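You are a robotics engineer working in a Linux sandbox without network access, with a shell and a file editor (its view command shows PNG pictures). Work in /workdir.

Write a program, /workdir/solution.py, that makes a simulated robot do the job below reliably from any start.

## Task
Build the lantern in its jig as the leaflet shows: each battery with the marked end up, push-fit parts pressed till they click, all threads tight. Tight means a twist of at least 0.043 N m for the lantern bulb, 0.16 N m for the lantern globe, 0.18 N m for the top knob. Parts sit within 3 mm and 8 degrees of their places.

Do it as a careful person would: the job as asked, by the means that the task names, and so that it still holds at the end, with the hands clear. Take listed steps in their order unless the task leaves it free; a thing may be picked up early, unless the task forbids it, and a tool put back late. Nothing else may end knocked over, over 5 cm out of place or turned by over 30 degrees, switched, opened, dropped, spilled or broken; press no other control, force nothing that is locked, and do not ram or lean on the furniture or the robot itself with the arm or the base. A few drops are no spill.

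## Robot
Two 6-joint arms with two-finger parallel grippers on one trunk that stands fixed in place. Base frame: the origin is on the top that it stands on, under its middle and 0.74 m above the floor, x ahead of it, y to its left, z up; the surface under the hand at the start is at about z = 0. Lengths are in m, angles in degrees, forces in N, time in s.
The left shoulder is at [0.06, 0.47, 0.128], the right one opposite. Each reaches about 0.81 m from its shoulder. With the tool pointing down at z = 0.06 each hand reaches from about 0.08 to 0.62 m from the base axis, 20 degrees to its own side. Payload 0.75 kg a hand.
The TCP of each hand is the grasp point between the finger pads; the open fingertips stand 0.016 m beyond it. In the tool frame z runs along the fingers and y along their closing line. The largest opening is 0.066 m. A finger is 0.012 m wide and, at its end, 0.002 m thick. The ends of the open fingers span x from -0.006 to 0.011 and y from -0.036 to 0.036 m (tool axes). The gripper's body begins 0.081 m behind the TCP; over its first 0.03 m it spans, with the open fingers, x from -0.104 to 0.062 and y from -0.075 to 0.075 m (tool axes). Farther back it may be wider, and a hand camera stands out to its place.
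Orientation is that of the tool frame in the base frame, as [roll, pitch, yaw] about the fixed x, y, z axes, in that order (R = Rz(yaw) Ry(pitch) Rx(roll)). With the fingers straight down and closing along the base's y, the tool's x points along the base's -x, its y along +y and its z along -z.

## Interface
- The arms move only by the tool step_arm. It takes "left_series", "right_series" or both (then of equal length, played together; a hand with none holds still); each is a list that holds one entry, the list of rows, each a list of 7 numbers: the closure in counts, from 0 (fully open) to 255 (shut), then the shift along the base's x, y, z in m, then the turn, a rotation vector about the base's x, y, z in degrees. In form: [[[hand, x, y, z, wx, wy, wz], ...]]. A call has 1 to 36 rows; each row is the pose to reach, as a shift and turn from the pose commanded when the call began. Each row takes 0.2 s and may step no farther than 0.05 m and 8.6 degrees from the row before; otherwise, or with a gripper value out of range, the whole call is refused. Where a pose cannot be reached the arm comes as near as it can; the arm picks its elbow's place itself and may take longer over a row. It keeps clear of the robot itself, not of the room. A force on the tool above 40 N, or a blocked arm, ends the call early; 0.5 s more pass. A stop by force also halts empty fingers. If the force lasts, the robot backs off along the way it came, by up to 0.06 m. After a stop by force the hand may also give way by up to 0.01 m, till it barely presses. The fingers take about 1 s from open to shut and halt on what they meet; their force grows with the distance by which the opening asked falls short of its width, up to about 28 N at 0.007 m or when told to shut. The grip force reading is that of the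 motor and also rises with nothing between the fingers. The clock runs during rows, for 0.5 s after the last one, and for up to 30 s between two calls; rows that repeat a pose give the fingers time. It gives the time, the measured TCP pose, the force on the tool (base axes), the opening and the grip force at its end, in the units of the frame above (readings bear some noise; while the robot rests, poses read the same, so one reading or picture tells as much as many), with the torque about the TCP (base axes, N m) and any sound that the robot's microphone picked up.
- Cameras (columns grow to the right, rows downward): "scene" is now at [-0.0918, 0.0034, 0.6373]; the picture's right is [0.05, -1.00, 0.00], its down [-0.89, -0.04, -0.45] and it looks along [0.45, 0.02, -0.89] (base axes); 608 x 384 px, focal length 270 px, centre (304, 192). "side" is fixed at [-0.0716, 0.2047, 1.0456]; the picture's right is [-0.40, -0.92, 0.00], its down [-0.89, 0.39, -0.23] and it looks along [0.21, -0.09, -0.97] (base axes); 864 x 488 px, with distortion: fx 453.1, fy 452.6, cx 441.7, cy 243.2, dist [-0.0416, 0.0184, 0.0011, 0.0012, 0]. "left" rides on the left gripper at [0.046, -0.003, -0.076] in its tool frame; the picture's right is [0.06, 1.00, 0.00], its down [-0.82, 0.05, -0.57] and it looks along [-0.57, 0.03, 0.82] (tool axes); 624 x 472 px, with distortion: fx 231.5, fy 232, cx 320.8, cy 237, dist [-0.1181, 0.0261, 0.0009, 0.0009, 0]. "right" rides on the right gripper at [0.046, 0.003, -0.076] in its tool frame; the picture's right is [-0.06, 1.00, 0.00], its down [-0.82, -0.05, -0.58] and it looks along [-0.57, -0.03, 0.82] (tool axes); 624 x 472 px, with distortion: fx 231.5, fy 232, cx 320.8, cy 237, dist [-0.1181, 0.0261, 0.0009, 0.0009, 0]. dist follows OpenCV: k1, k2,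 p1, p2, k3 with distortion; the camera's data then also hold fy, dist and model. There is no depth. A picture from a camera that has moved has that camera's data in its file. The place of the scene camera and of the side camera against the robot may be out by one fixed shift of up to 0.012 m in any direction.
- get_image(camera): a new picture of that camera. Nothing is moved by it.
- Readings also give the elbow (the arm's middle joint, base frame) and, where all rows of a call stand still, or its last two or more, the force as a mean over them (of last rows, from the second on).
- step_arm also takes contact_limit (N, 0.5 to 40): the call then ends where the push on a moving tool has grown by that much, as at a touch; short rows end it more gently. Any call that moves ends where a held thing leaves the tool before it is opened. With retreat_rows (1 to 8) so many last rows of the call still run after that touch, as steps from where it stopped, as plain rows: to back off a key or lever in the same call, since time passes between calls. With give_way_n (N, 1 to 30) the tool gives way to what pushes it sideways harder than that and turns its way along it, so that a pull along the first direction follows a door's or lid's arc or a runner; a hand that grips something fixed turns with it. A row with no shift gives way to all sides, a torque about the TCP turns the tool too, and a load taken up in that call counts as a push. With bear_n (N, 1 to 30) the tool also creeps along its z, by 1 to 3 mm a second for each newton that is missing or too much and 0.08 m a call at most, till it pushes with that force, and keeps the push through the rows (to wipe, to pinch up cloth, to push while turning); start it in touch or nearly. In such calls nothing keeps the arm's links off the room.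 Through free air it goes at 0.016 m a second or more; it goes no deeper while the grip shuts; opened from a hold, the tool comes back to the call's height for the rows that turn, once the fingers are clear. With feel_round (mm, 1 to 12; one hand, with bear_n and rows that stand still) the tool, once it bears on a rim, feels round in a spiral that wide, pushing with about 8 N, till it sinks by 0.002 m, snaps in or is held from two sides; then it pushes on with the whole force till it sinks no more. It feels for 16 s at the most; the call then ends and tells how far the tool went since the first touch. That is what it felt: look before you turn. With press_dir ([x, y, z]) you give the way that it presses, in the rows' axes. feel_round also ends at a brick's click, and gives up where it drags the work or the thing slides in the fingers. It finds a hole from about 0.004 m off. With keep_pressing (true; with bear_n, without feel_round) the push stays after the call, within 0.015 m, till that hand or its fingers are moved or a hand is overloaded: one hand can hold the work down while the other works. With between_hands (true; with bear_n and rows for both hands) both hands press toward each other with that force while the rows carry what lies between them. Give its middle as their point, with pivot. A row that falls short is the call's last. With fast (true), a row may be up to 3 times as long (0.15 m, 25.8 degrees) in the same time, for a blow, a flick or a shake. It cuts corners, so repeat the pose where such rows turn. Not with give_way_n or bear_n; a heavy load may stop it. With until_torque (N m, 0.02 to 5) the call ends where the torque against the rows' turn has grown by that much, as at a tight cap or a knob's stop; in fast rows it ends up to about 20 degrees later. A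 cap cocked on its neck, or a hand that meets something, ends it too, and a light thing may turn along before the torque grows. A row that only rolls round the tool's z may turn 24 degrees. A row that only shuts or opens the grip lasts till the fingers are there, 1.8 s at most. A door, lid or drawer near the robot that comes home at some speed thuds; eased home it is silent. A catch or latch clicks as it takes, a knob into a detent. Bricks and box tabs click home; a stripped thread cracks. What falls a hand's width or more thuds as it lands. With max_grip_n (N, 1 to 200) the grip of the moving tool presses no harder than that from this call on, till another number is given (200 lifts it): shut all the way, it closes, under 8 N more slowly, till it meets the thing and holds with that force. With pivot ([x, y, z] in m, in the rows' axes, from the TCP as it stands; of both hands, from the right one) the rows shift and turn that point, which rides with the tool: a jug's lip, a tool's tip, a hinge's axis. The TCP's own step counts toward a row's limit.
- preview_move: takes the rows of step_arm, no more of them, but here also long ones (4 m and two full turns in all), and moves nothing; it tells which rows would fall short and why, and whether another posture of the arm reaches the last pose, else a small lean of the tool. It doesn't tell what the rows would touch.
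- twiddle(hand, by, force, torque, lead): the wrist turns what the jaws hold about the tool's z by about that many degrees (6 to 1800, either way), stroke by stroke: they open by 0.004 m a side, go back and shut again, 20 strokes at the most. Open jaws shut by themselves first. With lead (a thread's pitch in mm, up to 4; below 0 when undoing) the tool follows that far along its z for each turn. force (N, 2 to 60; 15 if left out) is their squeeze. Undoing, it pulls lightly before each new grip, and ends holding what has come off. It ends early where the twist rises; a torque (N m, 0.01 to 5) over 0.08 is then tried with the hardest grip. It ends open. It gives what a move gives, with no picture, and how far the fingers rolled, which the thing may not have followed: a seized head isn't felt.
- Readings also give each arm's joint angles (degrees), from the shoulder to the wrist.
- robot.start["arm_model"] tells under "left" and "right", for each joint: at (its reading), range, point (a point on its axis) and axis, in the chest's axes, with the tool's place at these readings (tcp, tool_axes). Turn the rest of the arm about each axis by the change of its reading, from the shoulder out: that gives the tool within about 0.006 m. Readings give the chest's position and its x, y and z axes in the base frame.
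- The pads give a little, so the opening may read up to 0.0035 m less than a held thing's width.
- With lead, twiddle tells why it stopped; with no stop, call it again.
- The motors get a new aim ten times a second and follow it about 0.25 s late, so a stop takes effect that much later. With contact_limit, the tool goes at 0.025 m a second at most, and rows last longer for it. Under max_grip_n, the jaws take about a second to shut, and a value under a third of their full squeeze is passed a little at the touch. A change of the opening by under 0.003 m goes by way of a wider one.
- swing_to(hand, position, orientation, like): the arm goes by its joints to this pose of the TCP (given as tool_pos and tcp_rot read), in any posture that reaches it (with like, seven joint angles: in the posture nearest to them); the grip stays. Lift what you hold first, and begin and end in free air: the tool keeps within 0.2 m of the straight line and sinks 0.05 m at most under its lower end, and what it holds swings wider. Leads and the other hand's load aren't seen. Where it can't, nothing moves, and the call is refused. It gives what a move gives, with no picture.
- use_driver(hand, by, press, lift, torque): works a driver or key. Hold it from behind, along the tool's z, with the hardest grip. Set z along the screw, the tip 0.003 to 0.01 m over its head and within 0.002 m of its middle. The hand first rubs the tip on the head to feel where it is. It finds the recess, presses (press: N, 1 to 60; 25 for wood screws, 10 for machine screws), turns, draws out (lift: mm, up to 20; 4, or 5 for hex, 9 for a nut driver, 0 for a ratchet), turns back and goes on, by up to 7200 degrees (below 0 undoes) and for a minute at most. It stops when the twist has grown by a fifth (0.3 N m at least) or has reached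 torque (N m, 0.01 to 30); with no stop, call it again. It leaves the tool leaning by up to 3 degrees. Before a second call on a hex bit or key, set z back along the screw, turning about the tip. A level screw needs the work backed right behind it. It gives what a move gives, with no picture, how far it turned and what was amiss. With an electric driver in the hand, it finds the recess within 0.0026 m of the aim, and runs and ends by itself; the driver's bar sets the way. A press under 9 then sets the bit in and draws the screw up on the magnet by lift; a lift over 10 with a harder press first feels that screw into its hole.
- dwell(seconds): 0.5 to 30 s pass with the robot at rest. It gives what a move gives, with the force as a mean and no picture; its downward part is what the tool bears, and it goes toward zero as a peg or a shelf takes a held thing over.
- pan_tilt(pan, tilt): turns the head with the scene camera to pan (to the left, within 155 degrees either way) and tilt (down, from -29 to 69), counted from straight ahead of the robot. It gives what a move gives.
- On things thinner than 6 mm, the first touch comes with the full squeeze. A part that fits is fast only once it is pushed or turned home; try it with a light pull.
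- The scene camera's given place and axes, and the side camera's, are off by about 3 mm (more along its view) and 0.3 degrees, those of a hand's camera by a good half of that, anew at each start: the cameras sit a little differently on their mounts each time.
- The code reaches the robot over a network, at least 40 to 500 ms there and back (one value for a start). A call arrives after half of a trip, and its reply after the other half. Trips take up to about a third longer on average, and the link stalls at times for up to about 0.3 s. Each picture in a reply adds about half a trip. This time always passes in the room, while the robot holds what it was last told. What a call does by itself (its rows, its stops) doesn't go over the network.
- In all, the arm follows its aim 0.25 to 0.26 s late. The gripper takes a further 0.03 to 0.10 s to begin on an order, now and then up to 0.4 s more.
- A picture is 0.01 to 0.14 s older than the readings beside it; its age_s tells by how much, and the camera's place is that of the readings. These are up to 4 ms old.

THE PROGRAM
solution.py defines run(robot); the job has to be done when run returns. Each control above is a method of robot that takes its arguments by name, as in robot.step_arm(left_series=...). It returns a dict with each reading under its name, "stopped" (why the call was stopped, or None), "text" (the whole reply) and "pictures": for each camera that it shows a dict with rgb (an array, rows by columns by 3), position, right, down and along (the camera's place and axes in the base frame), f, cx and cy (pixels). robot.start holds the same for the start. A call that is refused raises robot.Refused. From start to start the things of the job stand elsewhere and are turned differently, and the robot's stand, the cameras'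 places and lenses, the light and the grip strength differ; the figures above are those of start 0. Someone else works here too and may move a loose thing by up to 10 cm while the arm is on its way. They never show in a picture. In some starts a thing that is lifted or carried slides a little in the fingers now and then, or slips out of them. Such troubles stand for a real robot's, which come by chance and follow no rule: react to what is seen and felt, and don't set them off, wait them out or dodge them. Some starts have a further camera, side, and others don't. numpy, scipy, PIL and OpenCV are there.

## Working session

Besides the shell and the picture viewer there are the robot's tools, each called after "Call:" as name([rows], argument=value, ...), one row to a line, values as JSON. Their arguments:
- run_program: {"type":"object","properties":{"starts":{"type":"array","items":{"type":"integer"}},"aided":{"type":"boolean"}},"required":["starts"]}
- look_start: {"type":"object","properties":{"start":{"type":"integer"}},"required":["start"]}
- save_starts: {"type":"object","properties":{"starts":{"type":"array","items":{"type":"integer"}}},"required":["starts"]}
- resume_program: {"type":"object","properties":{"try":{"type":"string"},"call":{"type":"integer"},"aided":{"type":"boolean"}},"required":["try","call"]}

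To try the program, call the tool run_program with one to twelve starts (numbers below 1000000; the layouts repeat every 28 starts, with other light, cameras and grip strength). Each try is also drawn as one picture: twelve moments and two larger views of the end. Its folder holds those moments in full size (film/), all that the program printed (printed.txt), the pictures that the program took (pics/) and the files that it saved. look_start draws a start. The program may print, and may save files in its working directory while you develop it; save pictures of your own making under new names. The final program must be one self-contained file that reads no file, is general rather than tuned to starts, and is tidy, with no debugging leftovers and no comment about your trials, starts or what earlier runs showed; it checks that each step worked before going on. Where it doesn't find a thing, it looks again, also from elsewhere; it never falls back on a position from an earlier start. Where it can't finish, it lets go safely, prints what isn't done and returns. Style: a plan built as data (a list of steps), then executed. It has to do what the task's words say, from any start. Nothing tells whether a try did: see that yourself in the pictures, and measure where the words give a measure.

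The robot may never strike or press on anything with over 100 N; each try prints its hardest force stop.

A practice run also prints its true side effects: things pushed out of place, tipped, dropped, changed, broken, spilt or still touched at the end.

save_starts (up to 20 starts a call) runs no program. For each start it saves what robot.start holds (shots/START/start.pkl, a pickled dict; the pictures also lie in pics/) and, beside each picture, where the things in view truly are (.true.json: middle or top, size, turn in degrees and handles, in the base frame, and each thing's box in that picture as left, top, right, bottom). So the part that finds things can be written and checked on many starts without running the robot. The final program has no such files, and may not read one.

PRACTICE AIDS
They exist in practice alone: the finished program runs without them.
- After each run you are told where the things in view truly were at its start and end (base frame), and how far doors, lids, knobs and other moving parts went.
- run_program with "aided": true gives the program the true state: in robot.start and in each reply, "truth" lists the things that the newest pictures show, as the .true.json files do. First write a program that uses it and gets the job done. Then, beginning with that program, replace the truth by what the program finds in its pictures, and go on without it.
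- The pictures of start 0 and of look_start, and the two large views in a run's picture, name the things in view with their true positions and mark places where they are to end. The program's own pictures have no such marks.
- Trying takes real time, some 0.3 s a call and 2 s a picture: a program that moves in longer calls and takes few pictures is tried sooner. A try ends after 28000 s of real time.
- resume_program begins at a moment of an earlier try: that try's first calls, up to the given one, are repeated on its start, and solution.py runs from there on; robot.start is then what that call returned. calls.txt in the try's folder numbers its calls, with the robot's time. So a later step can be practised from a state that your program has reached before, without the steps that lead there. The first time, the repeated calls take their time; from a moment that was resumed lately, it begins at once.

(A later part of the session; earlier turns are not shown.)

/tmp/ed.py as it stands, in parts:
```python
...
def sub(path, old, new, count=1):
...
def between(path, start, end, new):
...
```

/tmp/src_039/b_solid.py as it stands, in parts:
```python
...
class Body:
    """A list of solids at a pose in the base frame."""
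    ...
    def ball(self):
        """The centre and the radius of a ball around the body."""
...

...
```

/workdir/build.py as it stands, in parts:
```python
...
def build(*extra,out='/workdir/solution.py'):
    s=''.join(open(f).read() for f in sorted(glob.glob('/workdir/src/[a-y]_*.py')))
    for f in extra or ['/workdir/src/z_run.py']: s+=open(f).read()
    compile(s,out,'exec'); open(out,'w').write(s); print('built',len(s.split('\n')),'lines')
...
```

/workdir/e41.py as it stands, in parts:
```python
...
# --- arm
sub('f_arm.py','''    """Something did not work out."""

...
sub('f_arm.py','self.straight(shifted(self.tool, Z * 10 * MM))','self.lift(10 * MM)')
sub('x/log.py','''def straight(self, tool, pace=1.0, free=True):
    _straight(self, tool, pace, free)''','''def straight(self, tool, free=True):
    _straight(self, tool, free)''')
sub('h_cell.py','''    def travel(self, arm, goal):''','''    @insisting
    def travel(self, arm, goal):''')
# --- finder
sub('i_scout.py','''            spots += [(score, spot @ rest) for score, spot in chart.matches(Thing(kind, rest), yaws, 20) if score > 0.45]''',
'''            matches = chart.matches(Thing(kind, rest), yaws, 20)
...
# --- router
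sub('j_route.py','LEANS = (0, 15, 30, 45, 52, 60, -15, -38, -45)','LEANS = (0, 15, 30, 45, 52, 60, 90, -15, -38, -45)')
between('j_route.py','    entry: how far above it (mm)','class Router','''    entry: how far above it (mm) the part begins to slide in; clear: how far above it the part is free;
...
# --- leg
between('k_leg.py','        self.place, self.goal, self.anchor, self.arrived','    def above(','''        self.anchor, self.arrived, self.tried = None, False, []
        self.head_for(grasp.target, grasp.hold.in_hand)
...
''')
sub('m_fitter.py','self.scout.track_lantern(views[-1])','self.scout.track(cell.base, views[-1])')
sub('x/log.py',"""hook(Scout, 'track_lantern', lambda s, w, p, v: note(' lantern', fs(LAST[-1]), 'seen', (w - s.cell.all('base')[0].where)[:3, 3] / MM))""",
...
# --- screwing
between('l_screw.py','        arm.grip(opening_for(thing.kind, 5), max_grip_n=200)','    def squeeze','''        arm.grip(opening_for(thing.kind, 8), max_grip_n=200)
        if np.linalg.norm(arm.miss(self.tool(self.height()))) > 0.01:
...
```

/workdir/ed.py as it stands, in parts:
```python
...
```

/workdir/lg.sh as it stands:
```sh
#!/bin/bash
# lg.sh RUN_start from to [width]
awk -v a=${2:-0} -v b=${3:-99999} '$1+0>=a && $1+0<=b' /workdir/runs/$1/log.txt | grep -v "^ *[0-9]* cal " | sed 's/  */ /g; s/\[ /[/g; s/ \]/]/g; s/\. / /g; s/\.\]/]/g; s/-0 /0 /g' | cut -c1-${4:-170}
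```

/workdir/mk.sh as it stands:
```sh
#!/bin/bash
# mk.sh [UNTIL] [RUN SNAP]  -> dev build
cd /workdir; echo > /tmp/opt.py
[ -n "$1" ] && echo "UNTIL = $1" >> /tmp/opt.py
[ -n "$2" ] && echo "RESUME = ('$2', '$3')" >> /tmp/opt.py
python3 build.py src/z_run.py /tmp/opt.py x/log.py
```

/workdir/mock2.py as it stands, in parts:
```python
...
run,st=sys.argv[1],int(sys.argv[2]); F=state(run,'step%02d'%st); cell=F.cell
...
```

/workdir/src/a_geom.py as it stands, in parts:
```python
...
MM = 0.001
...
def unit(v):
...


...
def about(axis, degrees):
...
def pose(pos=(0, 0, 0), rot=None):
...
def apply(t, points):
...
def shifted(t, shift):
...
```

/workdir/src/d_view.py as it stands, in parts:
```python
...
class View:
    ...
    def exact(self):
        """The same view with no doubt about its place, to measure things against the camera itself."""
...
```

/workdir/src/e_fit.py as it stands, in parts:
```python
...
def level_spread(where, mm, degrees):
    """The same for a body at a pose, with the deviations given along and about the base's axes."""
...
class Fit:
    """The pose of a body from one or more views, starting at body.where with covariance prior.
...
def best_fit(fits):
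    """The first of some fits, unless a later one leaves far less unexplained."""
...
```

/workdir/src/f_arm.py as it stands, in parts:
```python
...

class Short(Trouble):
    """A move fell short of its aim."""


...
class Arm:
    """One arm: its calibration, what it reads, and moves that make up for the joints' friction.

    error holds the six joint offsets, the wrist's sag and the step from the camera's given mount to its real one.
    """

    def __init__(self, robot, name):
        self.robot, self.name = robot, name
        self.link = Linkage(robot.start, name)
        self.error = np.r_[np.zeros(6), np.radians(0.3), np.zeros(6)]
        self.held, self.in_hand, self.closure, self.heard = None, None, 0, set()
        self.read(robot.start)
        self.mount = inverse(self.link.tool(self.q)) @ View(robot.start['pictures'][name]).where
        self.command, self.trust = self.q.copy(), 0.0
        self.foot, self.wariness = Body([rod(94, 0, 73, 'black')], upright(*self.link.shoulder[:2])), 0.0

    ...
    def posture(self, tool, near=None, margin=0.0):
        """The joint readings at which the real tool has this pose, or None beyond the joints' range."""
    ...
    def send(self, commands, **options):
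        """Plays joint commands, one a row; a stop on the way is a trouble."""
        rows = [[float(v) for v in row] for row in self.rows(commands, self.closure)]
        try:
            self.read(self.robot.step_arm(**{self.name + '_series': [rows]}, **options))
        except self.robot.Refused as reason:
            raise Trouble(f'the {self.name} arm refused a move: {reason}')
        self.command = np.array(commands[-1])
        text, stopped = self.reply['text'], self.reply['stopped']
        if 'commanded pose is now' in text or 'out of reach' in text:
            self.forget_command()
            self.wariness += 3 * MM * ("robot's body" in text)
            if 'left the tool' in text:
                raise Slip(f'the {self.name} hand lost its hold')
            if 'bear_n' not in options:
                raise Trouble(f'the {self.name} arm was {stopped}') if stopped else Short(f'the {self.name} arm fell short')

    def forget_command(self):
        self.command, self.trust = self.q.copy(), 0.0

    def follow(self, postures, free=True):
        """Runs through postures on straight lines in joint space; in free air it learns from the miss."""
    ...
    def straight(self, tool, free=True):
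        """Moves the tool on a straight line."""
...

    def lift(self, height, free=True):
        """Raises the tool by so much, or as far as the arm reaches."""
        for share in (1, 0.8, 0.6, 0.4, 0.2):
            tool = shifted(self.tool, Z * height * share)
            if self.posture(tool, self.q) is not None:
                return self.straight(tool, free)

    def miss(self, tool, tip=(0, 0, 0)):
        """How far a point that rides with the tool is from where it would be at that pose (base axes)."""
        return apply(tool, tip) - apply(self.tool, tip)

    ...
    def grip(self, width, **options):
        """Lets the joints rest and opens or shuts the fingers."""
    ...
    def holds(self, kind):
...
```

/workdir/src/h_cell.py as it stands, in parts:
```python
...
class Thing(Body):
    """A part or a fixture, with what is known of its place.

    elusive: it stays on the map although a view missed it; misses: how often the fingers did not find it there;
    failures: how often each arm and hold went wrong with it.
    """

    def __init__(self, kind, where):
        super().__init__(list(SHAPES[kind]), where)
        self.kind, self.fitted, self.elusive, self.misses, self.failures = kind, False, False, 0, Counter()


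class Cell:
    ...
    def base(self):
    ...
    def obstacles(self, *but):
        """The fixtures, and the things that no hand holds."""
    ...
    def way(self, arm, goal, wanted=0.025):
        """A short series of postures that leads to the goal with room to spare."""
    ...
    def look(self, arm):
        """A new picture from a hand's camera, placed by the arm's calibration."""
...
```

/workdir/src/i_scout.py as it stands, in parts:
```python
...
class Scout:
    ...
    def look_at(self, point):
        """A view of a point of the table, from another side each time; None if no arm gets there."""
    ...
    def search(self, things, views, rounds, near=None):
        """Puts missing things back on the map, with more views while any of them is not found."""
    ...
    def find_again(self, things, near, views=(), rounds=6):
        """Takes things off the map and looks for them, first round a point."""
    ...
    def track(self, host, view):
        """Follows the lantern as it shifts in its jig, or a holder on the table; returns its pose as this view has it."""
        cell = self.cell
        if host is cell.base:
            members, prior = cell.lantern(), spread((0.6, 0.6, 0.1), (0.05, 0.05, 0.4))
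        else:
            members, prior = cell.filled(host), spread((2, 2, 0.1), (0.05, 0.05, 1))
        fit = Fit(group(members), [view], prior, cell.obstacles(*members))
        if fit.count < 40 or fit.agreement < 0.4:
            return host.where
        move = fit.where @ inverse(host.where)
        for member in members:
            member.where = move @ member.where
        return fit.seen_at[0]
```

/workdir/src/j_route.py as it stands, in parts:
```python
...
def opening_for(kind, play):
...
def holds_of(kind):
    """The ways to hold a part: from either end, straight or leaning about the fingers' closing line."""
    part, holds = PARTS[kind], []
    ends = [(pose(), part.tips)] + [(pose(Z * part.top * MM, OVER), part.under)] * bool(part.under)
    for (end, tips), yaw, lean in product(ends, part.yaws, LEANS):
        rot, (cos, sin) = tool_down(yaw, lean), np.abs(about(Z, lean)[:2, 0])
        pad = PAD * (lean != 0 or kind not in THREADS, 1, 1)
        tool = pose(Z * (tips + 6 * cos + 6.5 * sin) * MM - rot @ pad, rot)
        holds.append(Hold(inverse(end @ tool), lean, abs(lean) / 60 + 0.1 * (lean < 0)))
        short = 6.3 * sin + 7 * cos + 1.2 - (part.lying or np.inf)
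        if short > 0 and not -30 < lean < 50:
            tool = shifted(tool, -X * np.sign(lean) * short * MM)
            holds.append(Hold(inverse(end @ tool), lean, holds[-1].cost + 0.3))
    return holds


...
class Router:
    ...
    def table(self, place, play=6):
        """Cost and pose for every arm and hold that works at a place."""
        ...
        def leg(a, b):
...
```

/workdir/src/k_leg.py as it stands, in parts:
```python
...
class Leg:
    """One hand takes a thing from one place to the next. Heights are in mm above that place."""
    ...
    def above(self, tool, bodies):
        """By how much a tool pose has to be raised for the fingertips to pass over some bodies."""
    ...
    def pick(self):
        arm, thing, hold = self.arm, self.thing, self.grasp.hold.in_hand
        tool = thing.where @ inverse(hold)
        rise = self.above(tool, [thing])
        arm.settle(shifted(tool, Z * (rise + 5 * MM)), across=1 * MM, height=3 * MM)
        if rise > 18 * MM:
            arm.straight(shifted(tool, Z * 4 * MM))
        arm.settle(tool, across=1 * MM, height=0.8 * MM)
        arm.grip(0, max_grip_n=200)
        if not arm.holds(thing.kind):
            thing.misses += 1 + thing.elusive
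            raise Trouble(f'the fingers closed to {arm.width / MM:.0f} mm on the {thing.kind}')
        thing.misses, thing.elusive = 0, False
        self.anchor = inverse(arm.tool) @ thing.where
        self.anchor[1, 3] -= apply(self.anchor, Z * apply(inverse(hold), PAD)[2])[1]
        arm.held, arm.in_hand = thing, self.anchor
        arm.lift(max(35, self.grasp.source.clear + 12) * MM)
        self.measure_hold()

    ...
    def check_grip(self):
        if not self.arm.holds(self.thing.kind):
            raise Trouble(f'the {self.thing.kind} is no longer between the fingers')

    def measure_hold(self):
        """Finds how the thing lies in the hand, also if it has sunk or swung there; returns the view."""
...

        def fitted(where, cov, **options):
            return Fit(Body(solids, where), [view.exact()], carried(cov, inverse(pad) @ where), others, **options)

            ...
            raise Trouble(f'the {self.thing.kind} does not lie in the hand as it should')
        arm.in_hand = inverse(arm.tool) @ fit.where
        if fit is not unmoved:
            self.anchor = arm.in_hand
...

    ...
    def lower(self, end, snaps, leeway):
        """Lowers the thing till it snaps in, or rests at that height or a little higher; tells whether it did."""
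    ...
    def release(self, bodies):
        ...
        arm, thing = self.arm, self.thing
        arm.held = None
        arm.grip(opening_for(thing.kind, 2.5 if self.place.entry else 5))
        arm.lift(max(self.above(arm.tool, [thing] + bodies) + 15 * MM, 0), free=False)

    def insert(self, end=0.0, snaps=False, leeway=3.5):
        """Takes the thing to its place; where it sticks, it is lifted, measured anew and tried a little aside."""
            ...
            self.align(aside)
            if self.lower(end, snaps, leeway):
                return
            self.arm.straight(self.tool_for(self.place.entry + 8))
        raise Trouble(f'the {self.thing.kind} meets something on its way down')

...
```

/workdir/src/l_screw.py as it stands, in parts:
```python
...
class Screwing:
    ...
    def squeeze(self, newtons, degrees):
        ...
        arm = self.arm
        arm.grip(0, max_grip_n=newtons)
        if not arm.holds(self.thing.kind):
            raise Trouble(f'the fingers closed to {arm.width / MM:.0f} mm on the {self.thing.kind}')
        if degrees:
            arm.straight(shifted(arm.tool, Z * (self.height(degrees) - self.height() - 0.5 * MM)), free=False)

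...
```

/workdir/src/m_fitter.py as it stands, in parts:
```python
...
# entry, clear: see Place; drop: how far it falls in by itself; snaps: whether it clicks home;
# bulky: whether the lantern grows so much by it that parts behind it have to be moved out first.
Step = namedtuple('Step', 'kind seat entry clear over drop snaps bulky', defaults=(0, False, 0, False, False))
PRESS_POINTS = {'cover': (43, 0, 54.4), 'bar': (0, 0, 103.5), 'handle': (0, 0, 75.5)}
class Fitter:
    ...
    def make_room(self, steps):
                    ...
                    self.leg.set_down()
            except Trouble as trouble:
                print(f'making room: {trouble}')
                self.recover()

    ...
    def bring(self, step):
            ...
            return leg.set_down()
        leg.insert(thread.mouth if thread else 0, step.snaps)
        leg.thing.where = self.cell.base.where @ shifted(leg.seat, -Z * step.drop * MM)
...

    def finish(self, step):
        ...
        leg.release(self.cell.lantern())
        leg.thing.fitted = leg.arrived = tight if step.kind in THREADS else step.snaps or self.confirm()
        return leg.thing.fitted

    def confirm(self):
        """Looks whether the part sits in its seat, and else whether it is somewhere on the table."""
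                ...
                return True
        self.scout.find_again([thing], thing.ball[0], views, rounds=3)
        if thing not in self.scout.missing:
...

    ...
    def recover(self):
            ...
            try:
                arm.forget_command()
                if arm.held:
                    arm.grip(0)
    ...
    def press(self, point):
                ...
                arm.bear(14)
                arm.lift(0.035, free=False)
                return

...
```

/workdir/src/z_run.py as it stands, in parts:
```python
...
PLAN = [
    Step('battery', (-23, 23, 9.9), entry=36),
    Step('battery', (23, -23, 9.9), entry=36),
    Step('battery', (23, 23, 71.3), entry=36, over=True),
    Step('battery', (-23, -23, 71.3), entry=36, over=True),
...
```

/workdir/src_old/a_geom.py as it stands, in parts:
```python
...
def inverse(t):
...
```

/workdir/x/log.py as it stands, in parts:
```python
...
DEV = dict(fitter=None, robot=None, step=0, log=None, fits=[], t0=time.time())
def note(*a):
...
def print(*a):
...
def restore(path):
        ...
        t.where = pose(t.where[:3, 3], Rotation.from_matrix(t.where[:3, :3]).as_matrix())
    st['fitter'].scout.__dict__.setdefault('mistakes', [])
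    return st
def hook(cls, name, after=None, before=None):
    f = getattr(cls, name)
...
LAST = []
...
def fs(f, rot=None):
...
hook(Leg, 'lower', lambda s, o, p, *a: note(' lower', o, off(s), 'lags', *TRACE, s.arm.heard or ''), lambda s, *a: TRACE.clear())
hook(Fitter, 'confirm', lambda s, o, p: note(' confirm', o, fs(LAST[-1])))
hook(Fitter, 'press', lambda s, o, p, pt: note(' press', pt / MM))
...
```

```bash
cd /workdir; for r in runs/03[89]_start* runs/04[01]_start*; do echo -n "${r#runs/0}: "; grep PRINT $r/log.txt | grep -v "steps done" | sed 's/ *\([0-9]*\) PRINT \([a-z]*\): the /\1 \2 /; s/hand lost its hold/SLIP/; s/meets something on its way down/meets/; s/is no longer between the fingers/GONE/; s/fingers closed to/closed/; s/ mm on the [a-z]*//' | head -6 | cut -c1-46 | tr '\n' ';'; echo; done | cut -c1-230
```

```text
38_start1:  258 PRINT battery: let go in its seat and not;786 bar left arm was stopped: stopped in row 1; 880 PRINT bar: no hand can bring it to its pl; 881 PRINT bar: no hand can bring it to its pl; 882 PRINT bar: no hand can bri
38_start10:  339 PRINT button: no hand can bring it to its; 339 PRINT button: no hand can bring it to its; 339 PRINT button: no hand can bring it to its; 339 PRINT button: no hand can bring it to its; 339 PRINT button: no hand can
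38_start11:  288 PRINT battery: let go in its seat and not;369 cone left arm was stopped: out of reach;750 bar bar cannot be set down as it lies in t;795 bar bar cannot be set down as it lies in t;989 bar bar cannot be set down as
38_start3: 136 battery left arm was stopped: out of reach;822 bar bar cannot be set down as it lies in t;877 bar bar cannot be set down as it lies in t;893 bar bar meets; 927 PRINT bar: no hand can bring it to its pl; 928 PRINT ba
38_start5: 142 battery left arm was stopped: out of reach; 735 PRINT bar: let go in its seat and not see; 822 PRINT bar: let go in its seat and not see; 868 PRINT hood: let go in its seat and not se; 918 PRINT washer: let go in it
38_start6:  384 PRINT tube: no hand can bring it to its p; 384 PRINT tube: no hand can bring it to its p; 384 PRINT tube: no hand can bring it to its p; 384 PRINT tube: no hand can bring it to its p; 384 PRINT tube: no hand can br
38_start7: 414 bulb left arm was stopped: stopped in row ;738 bar bar cannot be set down as it lies in t;783 bar bar cannot be set down as it lies in t;839 bar bar cannot be set down as it lies in t;883 bar bar cannot be set down 
38_start8: 
39_start0: 119 battery left arm was stopped: stopped in r;817 knob left arm was stopped: stopped in row ;828 knob left arm was stopped: stopped in row ;
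39_start12: 
39_start13:  191 PRINT battery: let go in its seat and not; 263 PRINT battery: let go in its seat and not; 775 PRINT Stopped: the bar could not be fitte;
39_start14: 
39_start15: 
39_start16: 
39_start17: 
39_start18:  178 PRINT battery: let go in its seat and not;
39_start19: 141 battery battery does not lie in the hand a;142 battery left arm was stopped: stopped in r; 993 PRINT Stopped: the bar is nowhere to be s;
39_start2:  197 PRINT battery: let go in its seat and not;828 knob left arm was stopped: stopped in row ;949 handle handle does not go in;
39_start4: 
39_start9: 182 battery left arm was stopped: stopped in r;193 battery left arm was stopped: stopped in r;350 cone left arm was stopped: stopped in row ; 827 PRINT Stopped: the washer could not be fi;
40_start12: 772 knob left arm was stopped: stopped in row ;783 knob left arm was stopped: stopped in row ;
40_start14: 
40_start15: 
40_start16: 105 battery left arm was stopped: stopped in r;195 battery battery cannot be set down as it l;261 battery left arm was stopped: out of reach;268 battery left arm was stopped: out of reach;784 bar bar meets;797 bar bar 
40_start17: 138 battery battery cannot be set down as it l;602 bar left arm was stopped: out of reach;887 knob left arm was stopped: stopped in row ;900 knob left arm was stopped: stopped in row ;918 knob left arm was stopped: sto
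40_start20: 265 cone cone cannot be set down as it lies in;
40_start21: 148 battery left arm was stopped: out of reach;155 battery left arm was stopped: out of reach;161 battery left arm was stopped: out of reach;542 tube tube does not go in;830 washer left arm was stopped: out of reach;83
40_start4: 178 battery battery does not go in;242 battery battery GONE;243 battery left arm was stopped: stopped in r;367 cone left arm was stopped: out of reach; 375 PRINT Stopped: the cone could not be fitt;
40_start8: 813 knob left arm was stopped: stopped in row ;822 knob left arm was stopped: stopped in row ;839 knob left arm was stopped: stopped in row ;849 knob left arm was stopped: stopped in row ;858 knob left arm was stopped: 
41_start1: 826 knob closed 36;871 knob closed 33;902 knob closed 37;
41_start22: 727 knob closed 34;739 knob closed 34;744 knob closed 34;748 knob closed 35;766 knob closed 34;773 knob closed 36;
41_start23: 177 battery battery cannot be set down as it l;799 knob closed 37;
41_start24: 159 battery battery meets;246 battery battery meets;252 battery left hand meets something;255 battery battery does not lie in the hand a;258 battery battery does not lie in the hand a;294 battery battery does not lie i
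41_start25: 
41_start26: 666 knob closed 34;676 knob closed 34;716 knob closed 34;723 knob closed 34;
41_start27: 
41_start3: 
41_start4: 162 battery battery meets;
```

```bash
cd /workdir; grep -h "left the tool" runs/03[89]_start*/log.txt runs/04[01]_start*/log.txt | grep ">>" | wc -l; for r in runs/03[89]_start* runs/04[01]_start*; do awk -v r=${r#runs/0} '/== STEP/{k=$5} />>.*left the tool/{if(k!="knob") printf "%s:%s:%s ", r,$1,k} ' $r/log.txt; done; echo; for r in runs/04[01]_start*; do echo -n "${r#runs/0}:$(grep -c SLID $r/log.txt) "; done; echo; ./lg.sh 041_start22 715 735 220
```

```text
38
38_start7:414:bulb 39_start0:119:battery 39_start19:142:battery 39_start9:350:cone 40_start16:105:battery 40_start4:243:battery 
40_start12:0 40_start14:2 40_start15:2 40_start16:1 40_start17:2 40_start20:2 40_start21:4 40_start4:1 40_start8:2 41_start1:1 41_start22:3 41_start23:3 41_start24:5 41_start25:1 41_start26:1 41_start27:4 41_start3:1 41_start4:1 
 727 PRINT knob: the fingers closed to 34 mm on the knob
```

```bash
cd /workdir; cat > t40.py <<'E'
import glob,re,collections,numpy as np,sys
D=collections.defaultdict(list)
for f in sorted(glob.glob('runs/04[01]_start*/log.txt')):
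    kind=None
    for l in open(f):
        w=l.split()
        if len(w)>4 and w[2]=='STEP': kind=w[4]
        m=re.search(r'^ *(\d+)  base .* a([\d.]+)/(\d+)',l)
        if m and not '041_start24' in f: D[kind].append((float(m[2]),int(m[3]),f[6:-8].replace('_start','_')+':'+m[1]))
for k,v in D.items():
    a=np.array([x[0] for x in v]); n=np.array([x[1] for x in v])
    print('%-8s n%3d agree p5 %.2f med %.2f count p5 %d'%(k,len(v),np.percentile(a,5),np.median(a),np.percentile(n,5)),[x for x in sorted(v) if x[0]<.5][:3])
E
python3 t40.py; grep " base " runs/041_start24/log.txt | awk '$1>230 && $1<420' | sed 's/.*\(^ *[0-9]*\).* a\([0-9./]*\) .*/\1:\2/' | tr -d '\n' | cut -c1-400; echo; grep " base " runs/041_start3/log.txt | tail -4
```

```text
battery  n 86 agree p5 0.62 med 0.86 count p5 106 []
disc     n 16 agree p5 0.62 med 0.73 count p5 93 []
cover    n  8 agree p5 0.00 med 0.00 count p5 0 [(0.0, 0, '41_1:296'), (0.0, 0, '41_22:262'), (0.0, 0, '41_23:285')]
cone     n 16 agree p5 0.91 med 0.94 count p5 395 []
button   n 22 agree p5 0.81 med 0.84 count p5 270 []
bulb     n  8 agree p5 0.91 med 0.92 count p5 563 []
tube     n 16 agree p5 0.84 med 0.91 count p5 359 []
gasket   n 17 agree p5 0.74 med 0.84 count p5 314 []
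globe    n  8 agree p5 0.87 med 0.89 count p5 325 []
bar      n 34 agree p5 0.63 med 0.82 count p5 158 []
hood     n 16 agree p5 0.00 med 0.33 count p5 0 [(0.0, 0, '41_1:726'), (0.0, 0, '41_22:607'), (0.0, 0, '41_23:696')]
washer   n 16 agree p5 0.77 med 0.86 count p5 170 []
knob     n  8 agree p5 0.80 med 0.83 count p5 223 []
handle   n 11 agree p5 0.74 med 0.78 count p5 114 []
 240:0.96/230 323:0.02/254 335:0.05/304 337:0.06/383 339:0.14/341 416:0.07/197

 675  base [-0.3  0.1 -0. ][-0.   0.  -0.1] a0.74/168 seen [-1.2  0.2 -0.8]
 685  base [-0.2  0.  -0. ][ 0.  -0.   0.1] a0.78/171 seen [-0.6  0.5 -0.4]
 723  base [-0.  -0.2 -0. ][ 0.  -0.   0.1] a0.89/222 seen [ 0.2  0.1 -0.3]
 880  base [ 0.3  0.2 -0. ][-0.   0.  -0.9] a0.89/128 seen [ 0.5 -0.  -0.3]
```

```bash
cd /workdir; python3 - <<'E'
from ed import *
# --- arm
sub('f_arm.py','''class Short(Trouble):''','''class Failure(Exception):
    """The job cannot go on."""


class Short(Trouble):''')
sub('f_arm.py','''            self.forget_command()
            self.wariness''','''            self.command, self.trust = self.q.copy(), 0.0
            self.wariness''')
sub('f_arm.py','''    def forget_command(self):
        self.command, self.trust = self.q.copy(), 0.0

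''','')
between('f_arm.py','    def lift(self, height, free=True):','    def miss(self','''    def lift(self, height):
        """Raises the tool by so much, or as far as the arm reaches."""
        tools = [shifted(self.tool, Z * height * share) for share in (1, 0.8, 0.6, 0.4, 0.2)]
        tool = next((tool for tool in tools if self.posture(tool, self.q) is not None), self.tool)
        for _ in range(3):
            self.straight(tool)
            if self.miss(tool)[2] < 5 * MM:
                return

''')
sub('f_arm.py','''                self.forget_command()
                self.lift(10 * MM)''','''                self.trust = 0.0
                self.lift(10 * MM)''')
sub('f_arm.py','''**options)
        self.forget_command()''','''**options)
        self.trust = 0.0''')
sub('f_arm.py','''    error holds the six joint offsets, the wrist's sag and the step from the camera's given mount to its real one.
''','''    error holds the six joint offsets, the wrist's sag and the step from the camera's given mount to its real one;
    command is the posture that the motors are taken to aim at, trust how well that is known.
''')
# --- leg
sub('k_leg.py',"arm.lift(max(self.above(arm.tool, [thing] + bodies) + 15 * MM, 0), free=False)","arm.lift(max(self.above(arm.tool, [thing, as_held] + bodies) + 15 * MM, 0))")
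sub('k_leg.py','''        arm.held = None
        arm.grip(opening_for(thing.kind, 2.5''','''        arm.held, as_held = None, Body(thing.solids, arm.tool @ arm.in_hand)
        arm.grip(opening_for(thing.kind, 2.5''')
sub('k_leg.py','''            if self.lower(end, snaps, leeway):
                return
''','''            self.bumped = not self.lower(end, snaps, leeway)
            if not self.bumped:
                return
''')
sub('k_leg.py','''        arm.in_hand = inverse(arm.tool) @ fit.where
        if fit is not unmoved:''','''        arm.in_hand, self.bumped = inverse(arm.tool) @ fit.where, False
        if fit is not unmoved:''')
sub('k_leg.py','def insert(self, end=0.0, snaps=False, leeway=3.5):','def insert(self, leeway, end=0.0, snaps=False):')
# --- screw
sub('l_screw.py','''        arm.grip(0, max_grip_n=newtons)
        if not arm.holds(self.thing.kind):
            raise''','''        arm.grip(0, max_grip_n=newtons)
        if not arm.holds(self.thing.kind):
            arm.grip(0)
        if not arm.holds(self.thing.kind):
            raise''')
# --- fitter
sub('m_fitter.py','''# bulky: whether the lantern grows so much by it that parts behind it have to be moved out first.
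Step = namedtuple('Step', 'kind seat entry clear over drop snaps bulky', defaults=(0, False, 0, False, False))''','''# bulky: whether the lantern grows so much by it that parts behind it have to be moved out first;
# leeway: how far above its seat it may be let go if it sticks on the way.
Step = namedtuple('Step', 'kind seat entry clear over drop snaps bulky leeway', defaults=(0, False, 0, False, False, 3.5))''')
sub('m_fitter.py','leg.insert(thread.mouth if thread else 0, step.snaps)','leg.insert(step.leeway, thread.mouth if thread else 0, step.snaps)')
sub('m_fitter.py','step.snaps or self.confirm()','step.snaps or self.confirm(step)')
between('m_fitter.py','    def confirm(self):','        self.scout.find_again([thing], thing.ball[0], views, rounds=3)','''    def confirm(self, step):
        """Looks whether the part sits in its seat, and else whether it sticks above it or is somewhere on the table."""
        cell, thing = self.cell, self.leg.thing
        seat, views = inverse(cell.base.where) @ thing.where, [cell.look(self.leg.arm)]
        for attempt in range(3):
            if attempt:
                self.scout.looks += 1
                views += filter(None, [self.scout.look_at(thing.ball[0])])
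            seen = self.scout.track(cell.base, views[-1]) @ seat
            thing.where, prior = cell.base.where @ seat, level_spread(seen, (1.5, 1.5, 4), 3)
            fit = best_fit([Fit(Body(thing.solids, shifted(seen, Z * raised * MM)), [views[-1].exact()], prior,
                                cell.obstacles(thing), reaches=(9, 6, 4, 2.5, 2)) for raised in np.arange(0, step.leeway, 8)])
            offset = (fit.where - seen)[:3, 3] / MM
            if fit.count >= 12 and fit.agreement > 0.45 and np.linalg.norm(offset / (3.5, 3.5, 5)) < 1:
                return True
            if fit.count >= 12 and fit.agreement > 0.6 and offset[2] > 6 and attempt:
                thing.where = fit.where
                return False
''')
sub('m_fitter.py','''                arm.forget_command()
''','''                arm.trust = 0.0
''')
sub('m_fitter.py','arm.lift(0.035, free=False)','arm.lift(0.035)')
sub('z_run.py','entry=36),\n    Step(\'battery\', (23, -23, 9.9), entry=36),','entry=36, leeway=27),\n    Step(\'battery\', (23, -23, 9.9), entry=36, leeway=27),')
sub('z_run.py','entry=36, over=True)','entry=36, leeway=27, over=True)',2)
sub('z_run.py','    except Trouble as trouble:\n        print(f\'Stopped','    except (Trouble, Failure) as trouble:\n        print(f\'Stopped')
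# --- scout
sub('i_scout.py','''        if fit.count < 40 or fit.agreement < 0.4:
            return host.where
''','''        if host is cell.base and fit.count > 100:
            host.misses = (host.misses + 1) * (fit.agreement < 0.25)
            if host.misses > 2:
                raise Failure('the lantern has left its place in the jig')
        if fit.count < 40 or fit.agreement < 0.4:
            return host.where
''')
sub('h_cell.py','misses: how often the fingers did not find it there;','misses: how often it was not found there;')
sub('x/log.py',"hook(Fitter, 'confirm', lambda s, o, p: note(' confirm', o, fs(LAST[-1])))","hook(Fitter, 'confirm', lambda s, o, p, st: note(' confirm', o, *map(fs, LAST[-4:] if st.leeway > 9 else LAST[-1:])))")
sub('x/log.py',"    except Trouble as trouble:\n        print('Stopped:'","    except (Trouble, Failure) as trouble:\n        print('Stopped:'")
E
grep -n "forget_command\|free=False" src/*.py; cat build.py; grep "STEP [01] " runs/041_start22/log.txt; cat mock2.py | head -30
```

```text
src/k_leg.py:150:            arm.straight(self.tool_for(aim), free=False)
src/l_screw.py:35:            arm.straight(shifted(arm.tool, Z * (self.height(degrees) - self.height() - 2.5 * MM)), free=False)
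src/l_screw.py:62:            arm.straight(shifted(arm.tool, Z * (self.height(degrees) - self.height() - 0.5 * MM)), free=False)
src/m_fitter.py:209:                arm.straight(shifted(tool, -Z * 1 * MM), free=False)
import sys,glob,os
def build(*extra,out='/workdir/solution.py'):
    s=''.join(open(f).read() for f in sorted(glob.glob('/workdir/src/[a-y]_*.py')))
    for f in extra or ['/workdir/src/z_run.py']: s+=open(f).read()
    compile(s,out,'exec'); open(out,'w').write(s); print('built',len(s.split('\n')),'lines')
if __name__=='__main__': build(*sys.argv[1:])
  61 == STEP 0 battery clock 144 real 305 cpu 52
  89 == STEP 1 battery clock 209 real 383 cpu 55
"""control-flow test: kinematic echo robot, vision stubbed"""
from rp import *
run,st=sys.argv[1],int(sys.argv[2]); F=state(run,'step%02d'%st); cell=F.cell
class Echo(Fake):
    def reply(s,text=''):
        r={'text':text,'stopped':None}
        for a in cell.arms:
            t=a.link.tool(a.q); r.update({a.name+'_tool_pos':t[:3,3],a.name+'_tcp_rot':Rotation.from_matrix(t[:3,:3]).as_euler('xyz',degrees=True),a.name+'_joint angles':np.insert(np.degrees(a.q),2,0),a.name+'_grip_width':a.width,a.name+'_ft_force':[0,0,0],a.name+'_moment':[0,0,.04+(.5 if F.screwing and F.screwing.turned>F.screwing.thread.degrees else 0)]})
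        return r
    def step_arm(s,**k):
        s.n+=1; text=''
        for a in cell.arms:
            if a.name+'_series' in k:
                q=a.command; t0=a.link.tool(q)
                for row in np.array(k[a.name+'_series'][0]): q=a.link.joints(pose(t0[:3,3]+row[1:4],turn(np.radians(row[4:]))@t0[:3,:3]),q)
                if q is not None:
                    a.q=a.q+np.sign(q-a.q)*np.maximum(np.abs(q-a.q)-a.friction(q),0)
                    if F.screwing: a.q[5]=q[5]=a.q[5] 
                a.width=max(.066*(1-row[0]/255),(PARTS[F.leg.thing.kind].width-1)*MM if F.leg else 0)
                if a.held and F.leg.grasp.last and F.leg.height()<2 and np.linalg.norm(off(F.leg))<8: text='heard: snap'
        return s.reply(text)
    def get_image(s,camera):
        a=getattr(cell,camera); p=dict(PIC); w=a.link.tool(a.q)@a.mount; p.update(position=w[:3,3],right=w[:3,0],down=w[:3,1],along=w[:3,2]); s.n+=1
        return dict(pictures={camera:p})
PIC=picture(run,looks(run)[0]); PIC['rgb']=PIC['rgb']*0; r=DEV['robot']=Echo(); cell.robot=r
for a in cell.arms: a.robot=r
Sighting.agreement=lambda s,w:.9; Scout.displaced=lambda *a:[]; Scout.sighted=lambda s,*a,**k:True
faults=[int(x) for x in sys.argv[4].split(',')]; cnt=[0]; _al=Leg.align
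def al(s,aside):
    cnt[0]+=1
```

```bash
cd /workdir; python3 - <<'E'
from ed import *
sub('f_arm.py','self.held, self.in_hand, self.closure, self.heard = None, None, 0, set()','self.held, self.in_hand, self.closure, self.heard = None, pose(), 0, set()')
sub('x/log.py',"    st['fitter'].scout.__dict__.setdefault('mistakes', [])\n","    st['fitter'].scout.__dict__.setdefault('mistakes', [])\n    if st['fitter'].leg: st['fitter'].leg.__dict__.setdefault('bumped', False)\n")
E
cat > x/jam.py <<'E'
_tf = Leg.tool_for
def tf(s, h):
    t = _tf(s, h)
    if s.grasp.last and s.place.host:
        foot = apply(t @ s.arm.in_hand, s.foot); ang = (5, -7, 9, 4)[DEV['step']]
        axis = t[:3, 1] if DEV['step'] < 3 else np.cross(t[:3, 1], Z)
        t = pose(foot, about(unit(axis), ang)) @ pose(-foot) @ t
    return t
Leg.tool_for = tf
E
printf "UNTIL = 4\nRESUME = ('041_start22', 'step00')\n" > /tmp/opt.py; python3 build.py src/z_run.py /tmp/opt.py x/log.py x/jam.py; grep -n "def about" -A4 src/a_geom.py
```

```text
built 2550 lines
34:def about(axis, degrees):
35-    return turn(np.asarray(axis) * np.radians(degrees))
36-
37-
38-def pose(pos=(0, 0, 0), rot=None):
```

Call:
resume_program(try="041_start22", call=61, aided=true)

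```text
start 22: the program ran to its end; ended at 501 s after 200 calls; force stops 0; side effects: none; picture: runs/044_start22/film.png
truly, at the start (base frame, m): large battery middle [0.241, 0.127, 0.031], turned 172.0 degrees; large battery middle [0.199, 0.531, 0.031], turned 68.0 degrees; large battery middle [0.273, 0.442, 0.031], turned -64.0 degrees; large battery middle [0.346, 0.465, 0.031], turned -83.0 degrees; contact disc middle [0.061, 0.328, 0.008], turned 8.0 degrees; reflector cone middle [0.169, 0.149, 0.014], turned -80.0 degrees; diffuser tube middle [0.48, 0.233, 0.024], turned 152.0 degrees; globe gasket middle [0.225, 0.276, 0.004], turned 78.0 degrees; lantern hood middle [0.443, 0.521, 0.009], turned -95.0 degrees; sealing washer middle [0.12, -0.02, 0.004], turned -162.0 degrees; battery cover middle [0.397, 0.362, 0.045], turned -88.0 degrees; switch button middle [0.243, -0.003, 0.008], turned 65.0 degrees; lantern bulb middle [0.474, 0.182, 0.019], turned 15.0 degrees; lantern globe middle [0.592, -0.065, 0.062], turned 39.0 degrees; guard bar middle [0.398, 0.035, 0.058], turned -103.0 degrees; guard bar middle [0.388, -0.009, 0.058], turned -103.0 degrees
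truly, at the end (base frame, m): large battery middle [0.369, 0.238, 0.041], turned 124.0 degrees; large battery middle [0.321, 0.239, 0.041], turned 2.0 degrees; large battery middle [0.321, 0.192, 0.041], turned -74.0 degrees; large battery middle [0.368, 0.192, 0.041], turned -124.0 degrees; contact disc middle [0.061, 0.328, 0.008], turned 8.0 degrees; reflector cone middle [0.169, 0.149, 0.014], turned -80.0 degrees; diffuser tube middle [0.48, 0.233, 0.024], turned 152.0 degrees; globe gasket middle [0.225, 0.276, 0.004], turned 78.0 degrees; lantern hood middle [0.443, 0.521, 0.009], turned -95.0 degrees; sealing washer middle [0.12, -0.02, 0.004], turned -162.0 degrees; battery cover middle [0.397, 0.362, 0.045], turned -88.0 degrees; switch button middle [0.243, -0.003, 0.008], turned 65.0 degrees; lantern bulb middle [0.474, 0.182, 0.019], turned 15.0 degrees; lantern globe middle [0.592, -0.065, 0.062], turned 39.0 degrees; guard bar middle [0.398, 0.035, 0.058], turned -103.0 degrees; guard bar middle [0.388, -0.009, 0.058], turned -103.0 degrees
147 battery: the battery cannot be set down as it lies in the hand
172 battery: the battery cannot be set down as it lies in the hand
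261 steps done 4 clock 501 real 529 cpu 62
```

```bash
cd /workdir; ./lg.sh 044_start22 0 999 210 | grep "STEP\|LEG\|lower\|confirm\|PRINT\|hold"
```

```text
 61 == STEP 0 battery clock 0 real 106 cpu 1
 61 LEG battery left hold 0 lean 0 cost 1.5 [200 533 -0] t0 y22 -> SEAT cpu 3
 70 hold [-1.2 0.3 -0.2] [0.7 0.2 0] a0.68/104 a0.68/104 a0.39/106 a0.25/107 w 31.9
 73 hold [-1 0.1 0.1] [1.3 1.7 0] a0.95/100 w 31.9
 80 lower True [-1.5 1.6 0.3] lags -1.1:2N -1.4:3N 1.1:6N 1.1:4N 2.0:11N 
 83 confirm True [0.2 0.5 -1.1][0.5 -0.2 -0] a0.99/85 [0.2 0.4 -9][0.4 -0.3 -0] a1.00/85 [0 0.2 -4.1][0.1 -0.3 -0] a0.46/90 [-0.7 1 -12.2][1.1 0.6 0] a0.45/90
 83 == STEP 1 battery clock 177 real 141 cpu 5
 83 LEG battery left hold 0 lean 0 cost 1.5 [348 469 -0] t0 y-3 -> SEAT cpu 2
 93 hold [0 0.3 -0.7] [0.5 0.1 -0] a0.92/104 w 31.6
 96 hold [0 0.3 -0.6] [0.4 0.1 -0] a0.79/104 a0.80/104 a0.43/100 a0.31/97 w 31.6
 101 lower True [2.8 -2 9.1] lags -0.3:2N 1.4:4N 6.5:8N 
 104 confirm True [0.4 -0.4 -0.9][0.6 0.4 -0] a0.99/83 [0.3 -0.3 -8.8][0.6 0.4 -0] a0.99/83 [-0.6 0 -11.8][3.3 3.7 -0] a0.29/87 [-1.3 0.4 -12.2][1.6 2.4 0.1] a0.37/87
 104 == STEP 2 battery clock 205 real 174 cpu 8
 104 LEG battery right hold 3 lean 45 cost 5.2 [243 129 0] t0 y91 -> [122 -98 16] t90 y-135 cpu 22
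 116 hold [-0.3 0 -1.2] [-0.3 -0.4 -0.4] a0.78/82 a0.38/86 a0.33/90 a0.20/94 w 31.6
 118 hold [-0.2 0 -1.5] [-0.3 -0.6 -0.4] a0.70/83 a0.66/82 a0.50/75 a0.34/86 w 31.6
 123 lower True [0.4 -1 -0.7] lags 1.0:2N 0.8:2N 
 126 LEG battery left hold 18 lean -38 cost 2.7 [122 -98 16] t90 y-135 -> SEAT cpu 1
 139 hold [0.2 0 -0] [1.1 0.8 3.8] a0.82/72 a0.85/74 a0.02/83 a0.00/80 w 31.9
 147 hold [-0.4 0 0.1] [0.7 -1.5 2] a0.88/75 w 31.9
 147 PRINT battery: the battery cannot be set down as it lies in the hand
 151 hold [0.2 -0.1 -0.2] [1.1 0.5 3.8] a0.83/74 a0.69/72 a0.17/80 a0.03/86 w 31.9
 155 lower True [1.3 0 -0] lags 0.8:2N 3.3:3N 
 158 LEG battery left hold 19 lean -45 cost 3.0 [122 -98 15] t90 y-132 -> SEAT cpu 1
 168 hold [-0.3 0.2 1.4] [0.1 0.4 0.5] a0.94/82 w 31.6
 172 hold [-0.6 0.2 1.9] [-0.1 0 -0.8] a0.78/80 a0.79/80 a0.57/77 a0.51/70 w 31.6
 172 PRINT battery: the battery cannot be set down as it lies in the hand
 175 hold [-0.3 0.2 1.3] [0.1 0.3 0.3] a0.88/82 w 31.6
 181 lower True [0.8 -1.8 0.4] lags 1.0:3N 3.7:1N 
 184 LEG battery left hold 14 lean 52 cost 3.2 [126 -102 15] t90 y-132 -> SEAT cpu 11
 193 hold [-0.6 0.2 0.9] [-0.1 -0.2 1.3] a0.84/67 a0.75/67 a0.74/67 a0.73/68 w 31.9
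 197 hold [-0.4 0.1 0.2] [-0.1 -0.7 1.4] a0.87/65 w 31.9
 202 lower True [-0.3 -0.5 22.1] lags 0.8:0N 0.4:2N 7.4:14N 
 205 confirm True [-1.7 -0.5 -2.1][-0.3 -0.9 -0] a0.94/47 [-0.4 0.4 2.1][-2 0.7 0] a0.36/53 [0.6 1.3 2.8][-3.1 1.7 -0] a0.40/62 [3.6 2.4 4.2][-1.3 -1.3 -0] a0.51/77
 205 == STEP 3 battery clock 402 real 433 cpu 50
 205 LEG battery left hold 8 lean -38 cost 5.0 [274 446 -0] t1 y25 -> [78 -142 16] t90 y45 cpu 8
 216 hold [0.5 0.3 4.1] [0 3 -0.1] a0.73/102 a0.73/102 a0.72/102 a0.71/102 w 31.9
 218 hold [1.1 0.2 0.2] [0.1 -0.3 0.4] a0.62/102 a0.30/109 a0.14/108 a0.06/109 w 31.9
 226 lower True [-0.7 2.2 -1] lags -2.3:-2N 0.1:4N 
 229 LEG battery right hold 14 lean 52 cost 2.6 [76 -139 16] t90 y45 -> SEAT cpu 1
 241 hold [0.7 0 -0.1] [-0.2 -0.6 -0.2] a0.89/65 w 31.6
 247 hold [1.1 0.2 -0.6] [-0.1 -0.9 -0.6] a0.97/59 w 31.6
 257 lower True [0.3 1.2 22.5] lags 0.6:2N 4.6:1N 3.1:-1N 3.6:0N 2.8:3N 5.3:0N 6.5:2N 
 260 confirm True [0.7 1.7 -2][-0.4 0.2 -0] a0.92/45 [-0.6 1.2 3.3][0.1 -2.1 0] a0.40/49 [-0.8 0.1 2.9][-1.5 0.2 -0] a0.48/50 [0.4 1.4 -4.1][-5 4 -0] a0.44/43
 261 PRINT steps done 4 clock 501 real 529 cpu 62
```

```bash
cd /workdir; python3 - <<'E'
from ed import *
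sub('j_route.py','abs(lean) / 60 + 0.1 * (lean < 0)','abs(lean) / 60 + 0.3 * (lean < 0)')
E
timeout 500 python3 mock2.py 041_start22 16 20 2 2>&1 | tail -8 | cut -c1-200; ./mk.sh
```

```text
 160  lower True [-0.   0.  -1.9] lags 0.0:0N 0.0:0N 
 163 LEG handle left hold 0 lean 0 cost 1.0 [140. 210.   0.] t0 y180 -> SEAT cpu 0
 171  hold [0. 0. 0.] [ 0.  0. -0.]  a0.90/19 w 11.8
 173  hold [ 0. -0.  0.] [ 0.  0. -0.]  a0.90/17 w 11.8
 176  hold [ 0. -0.  0.] [ 0.  0. -0.]  a0.90/13 w 11.8
 176  base [0. 0. 0.][0. 0. 0.] a0.90/151 seen [0. 0. 0.]
 177  aligned [ 0.   0.  12.1] F [0 0 0]
 180  lower True [ 0.   0.  -0.3] lags 0.1:0N 0.1:0N 0.1:0N {'snap'}
built 2540 lines
```

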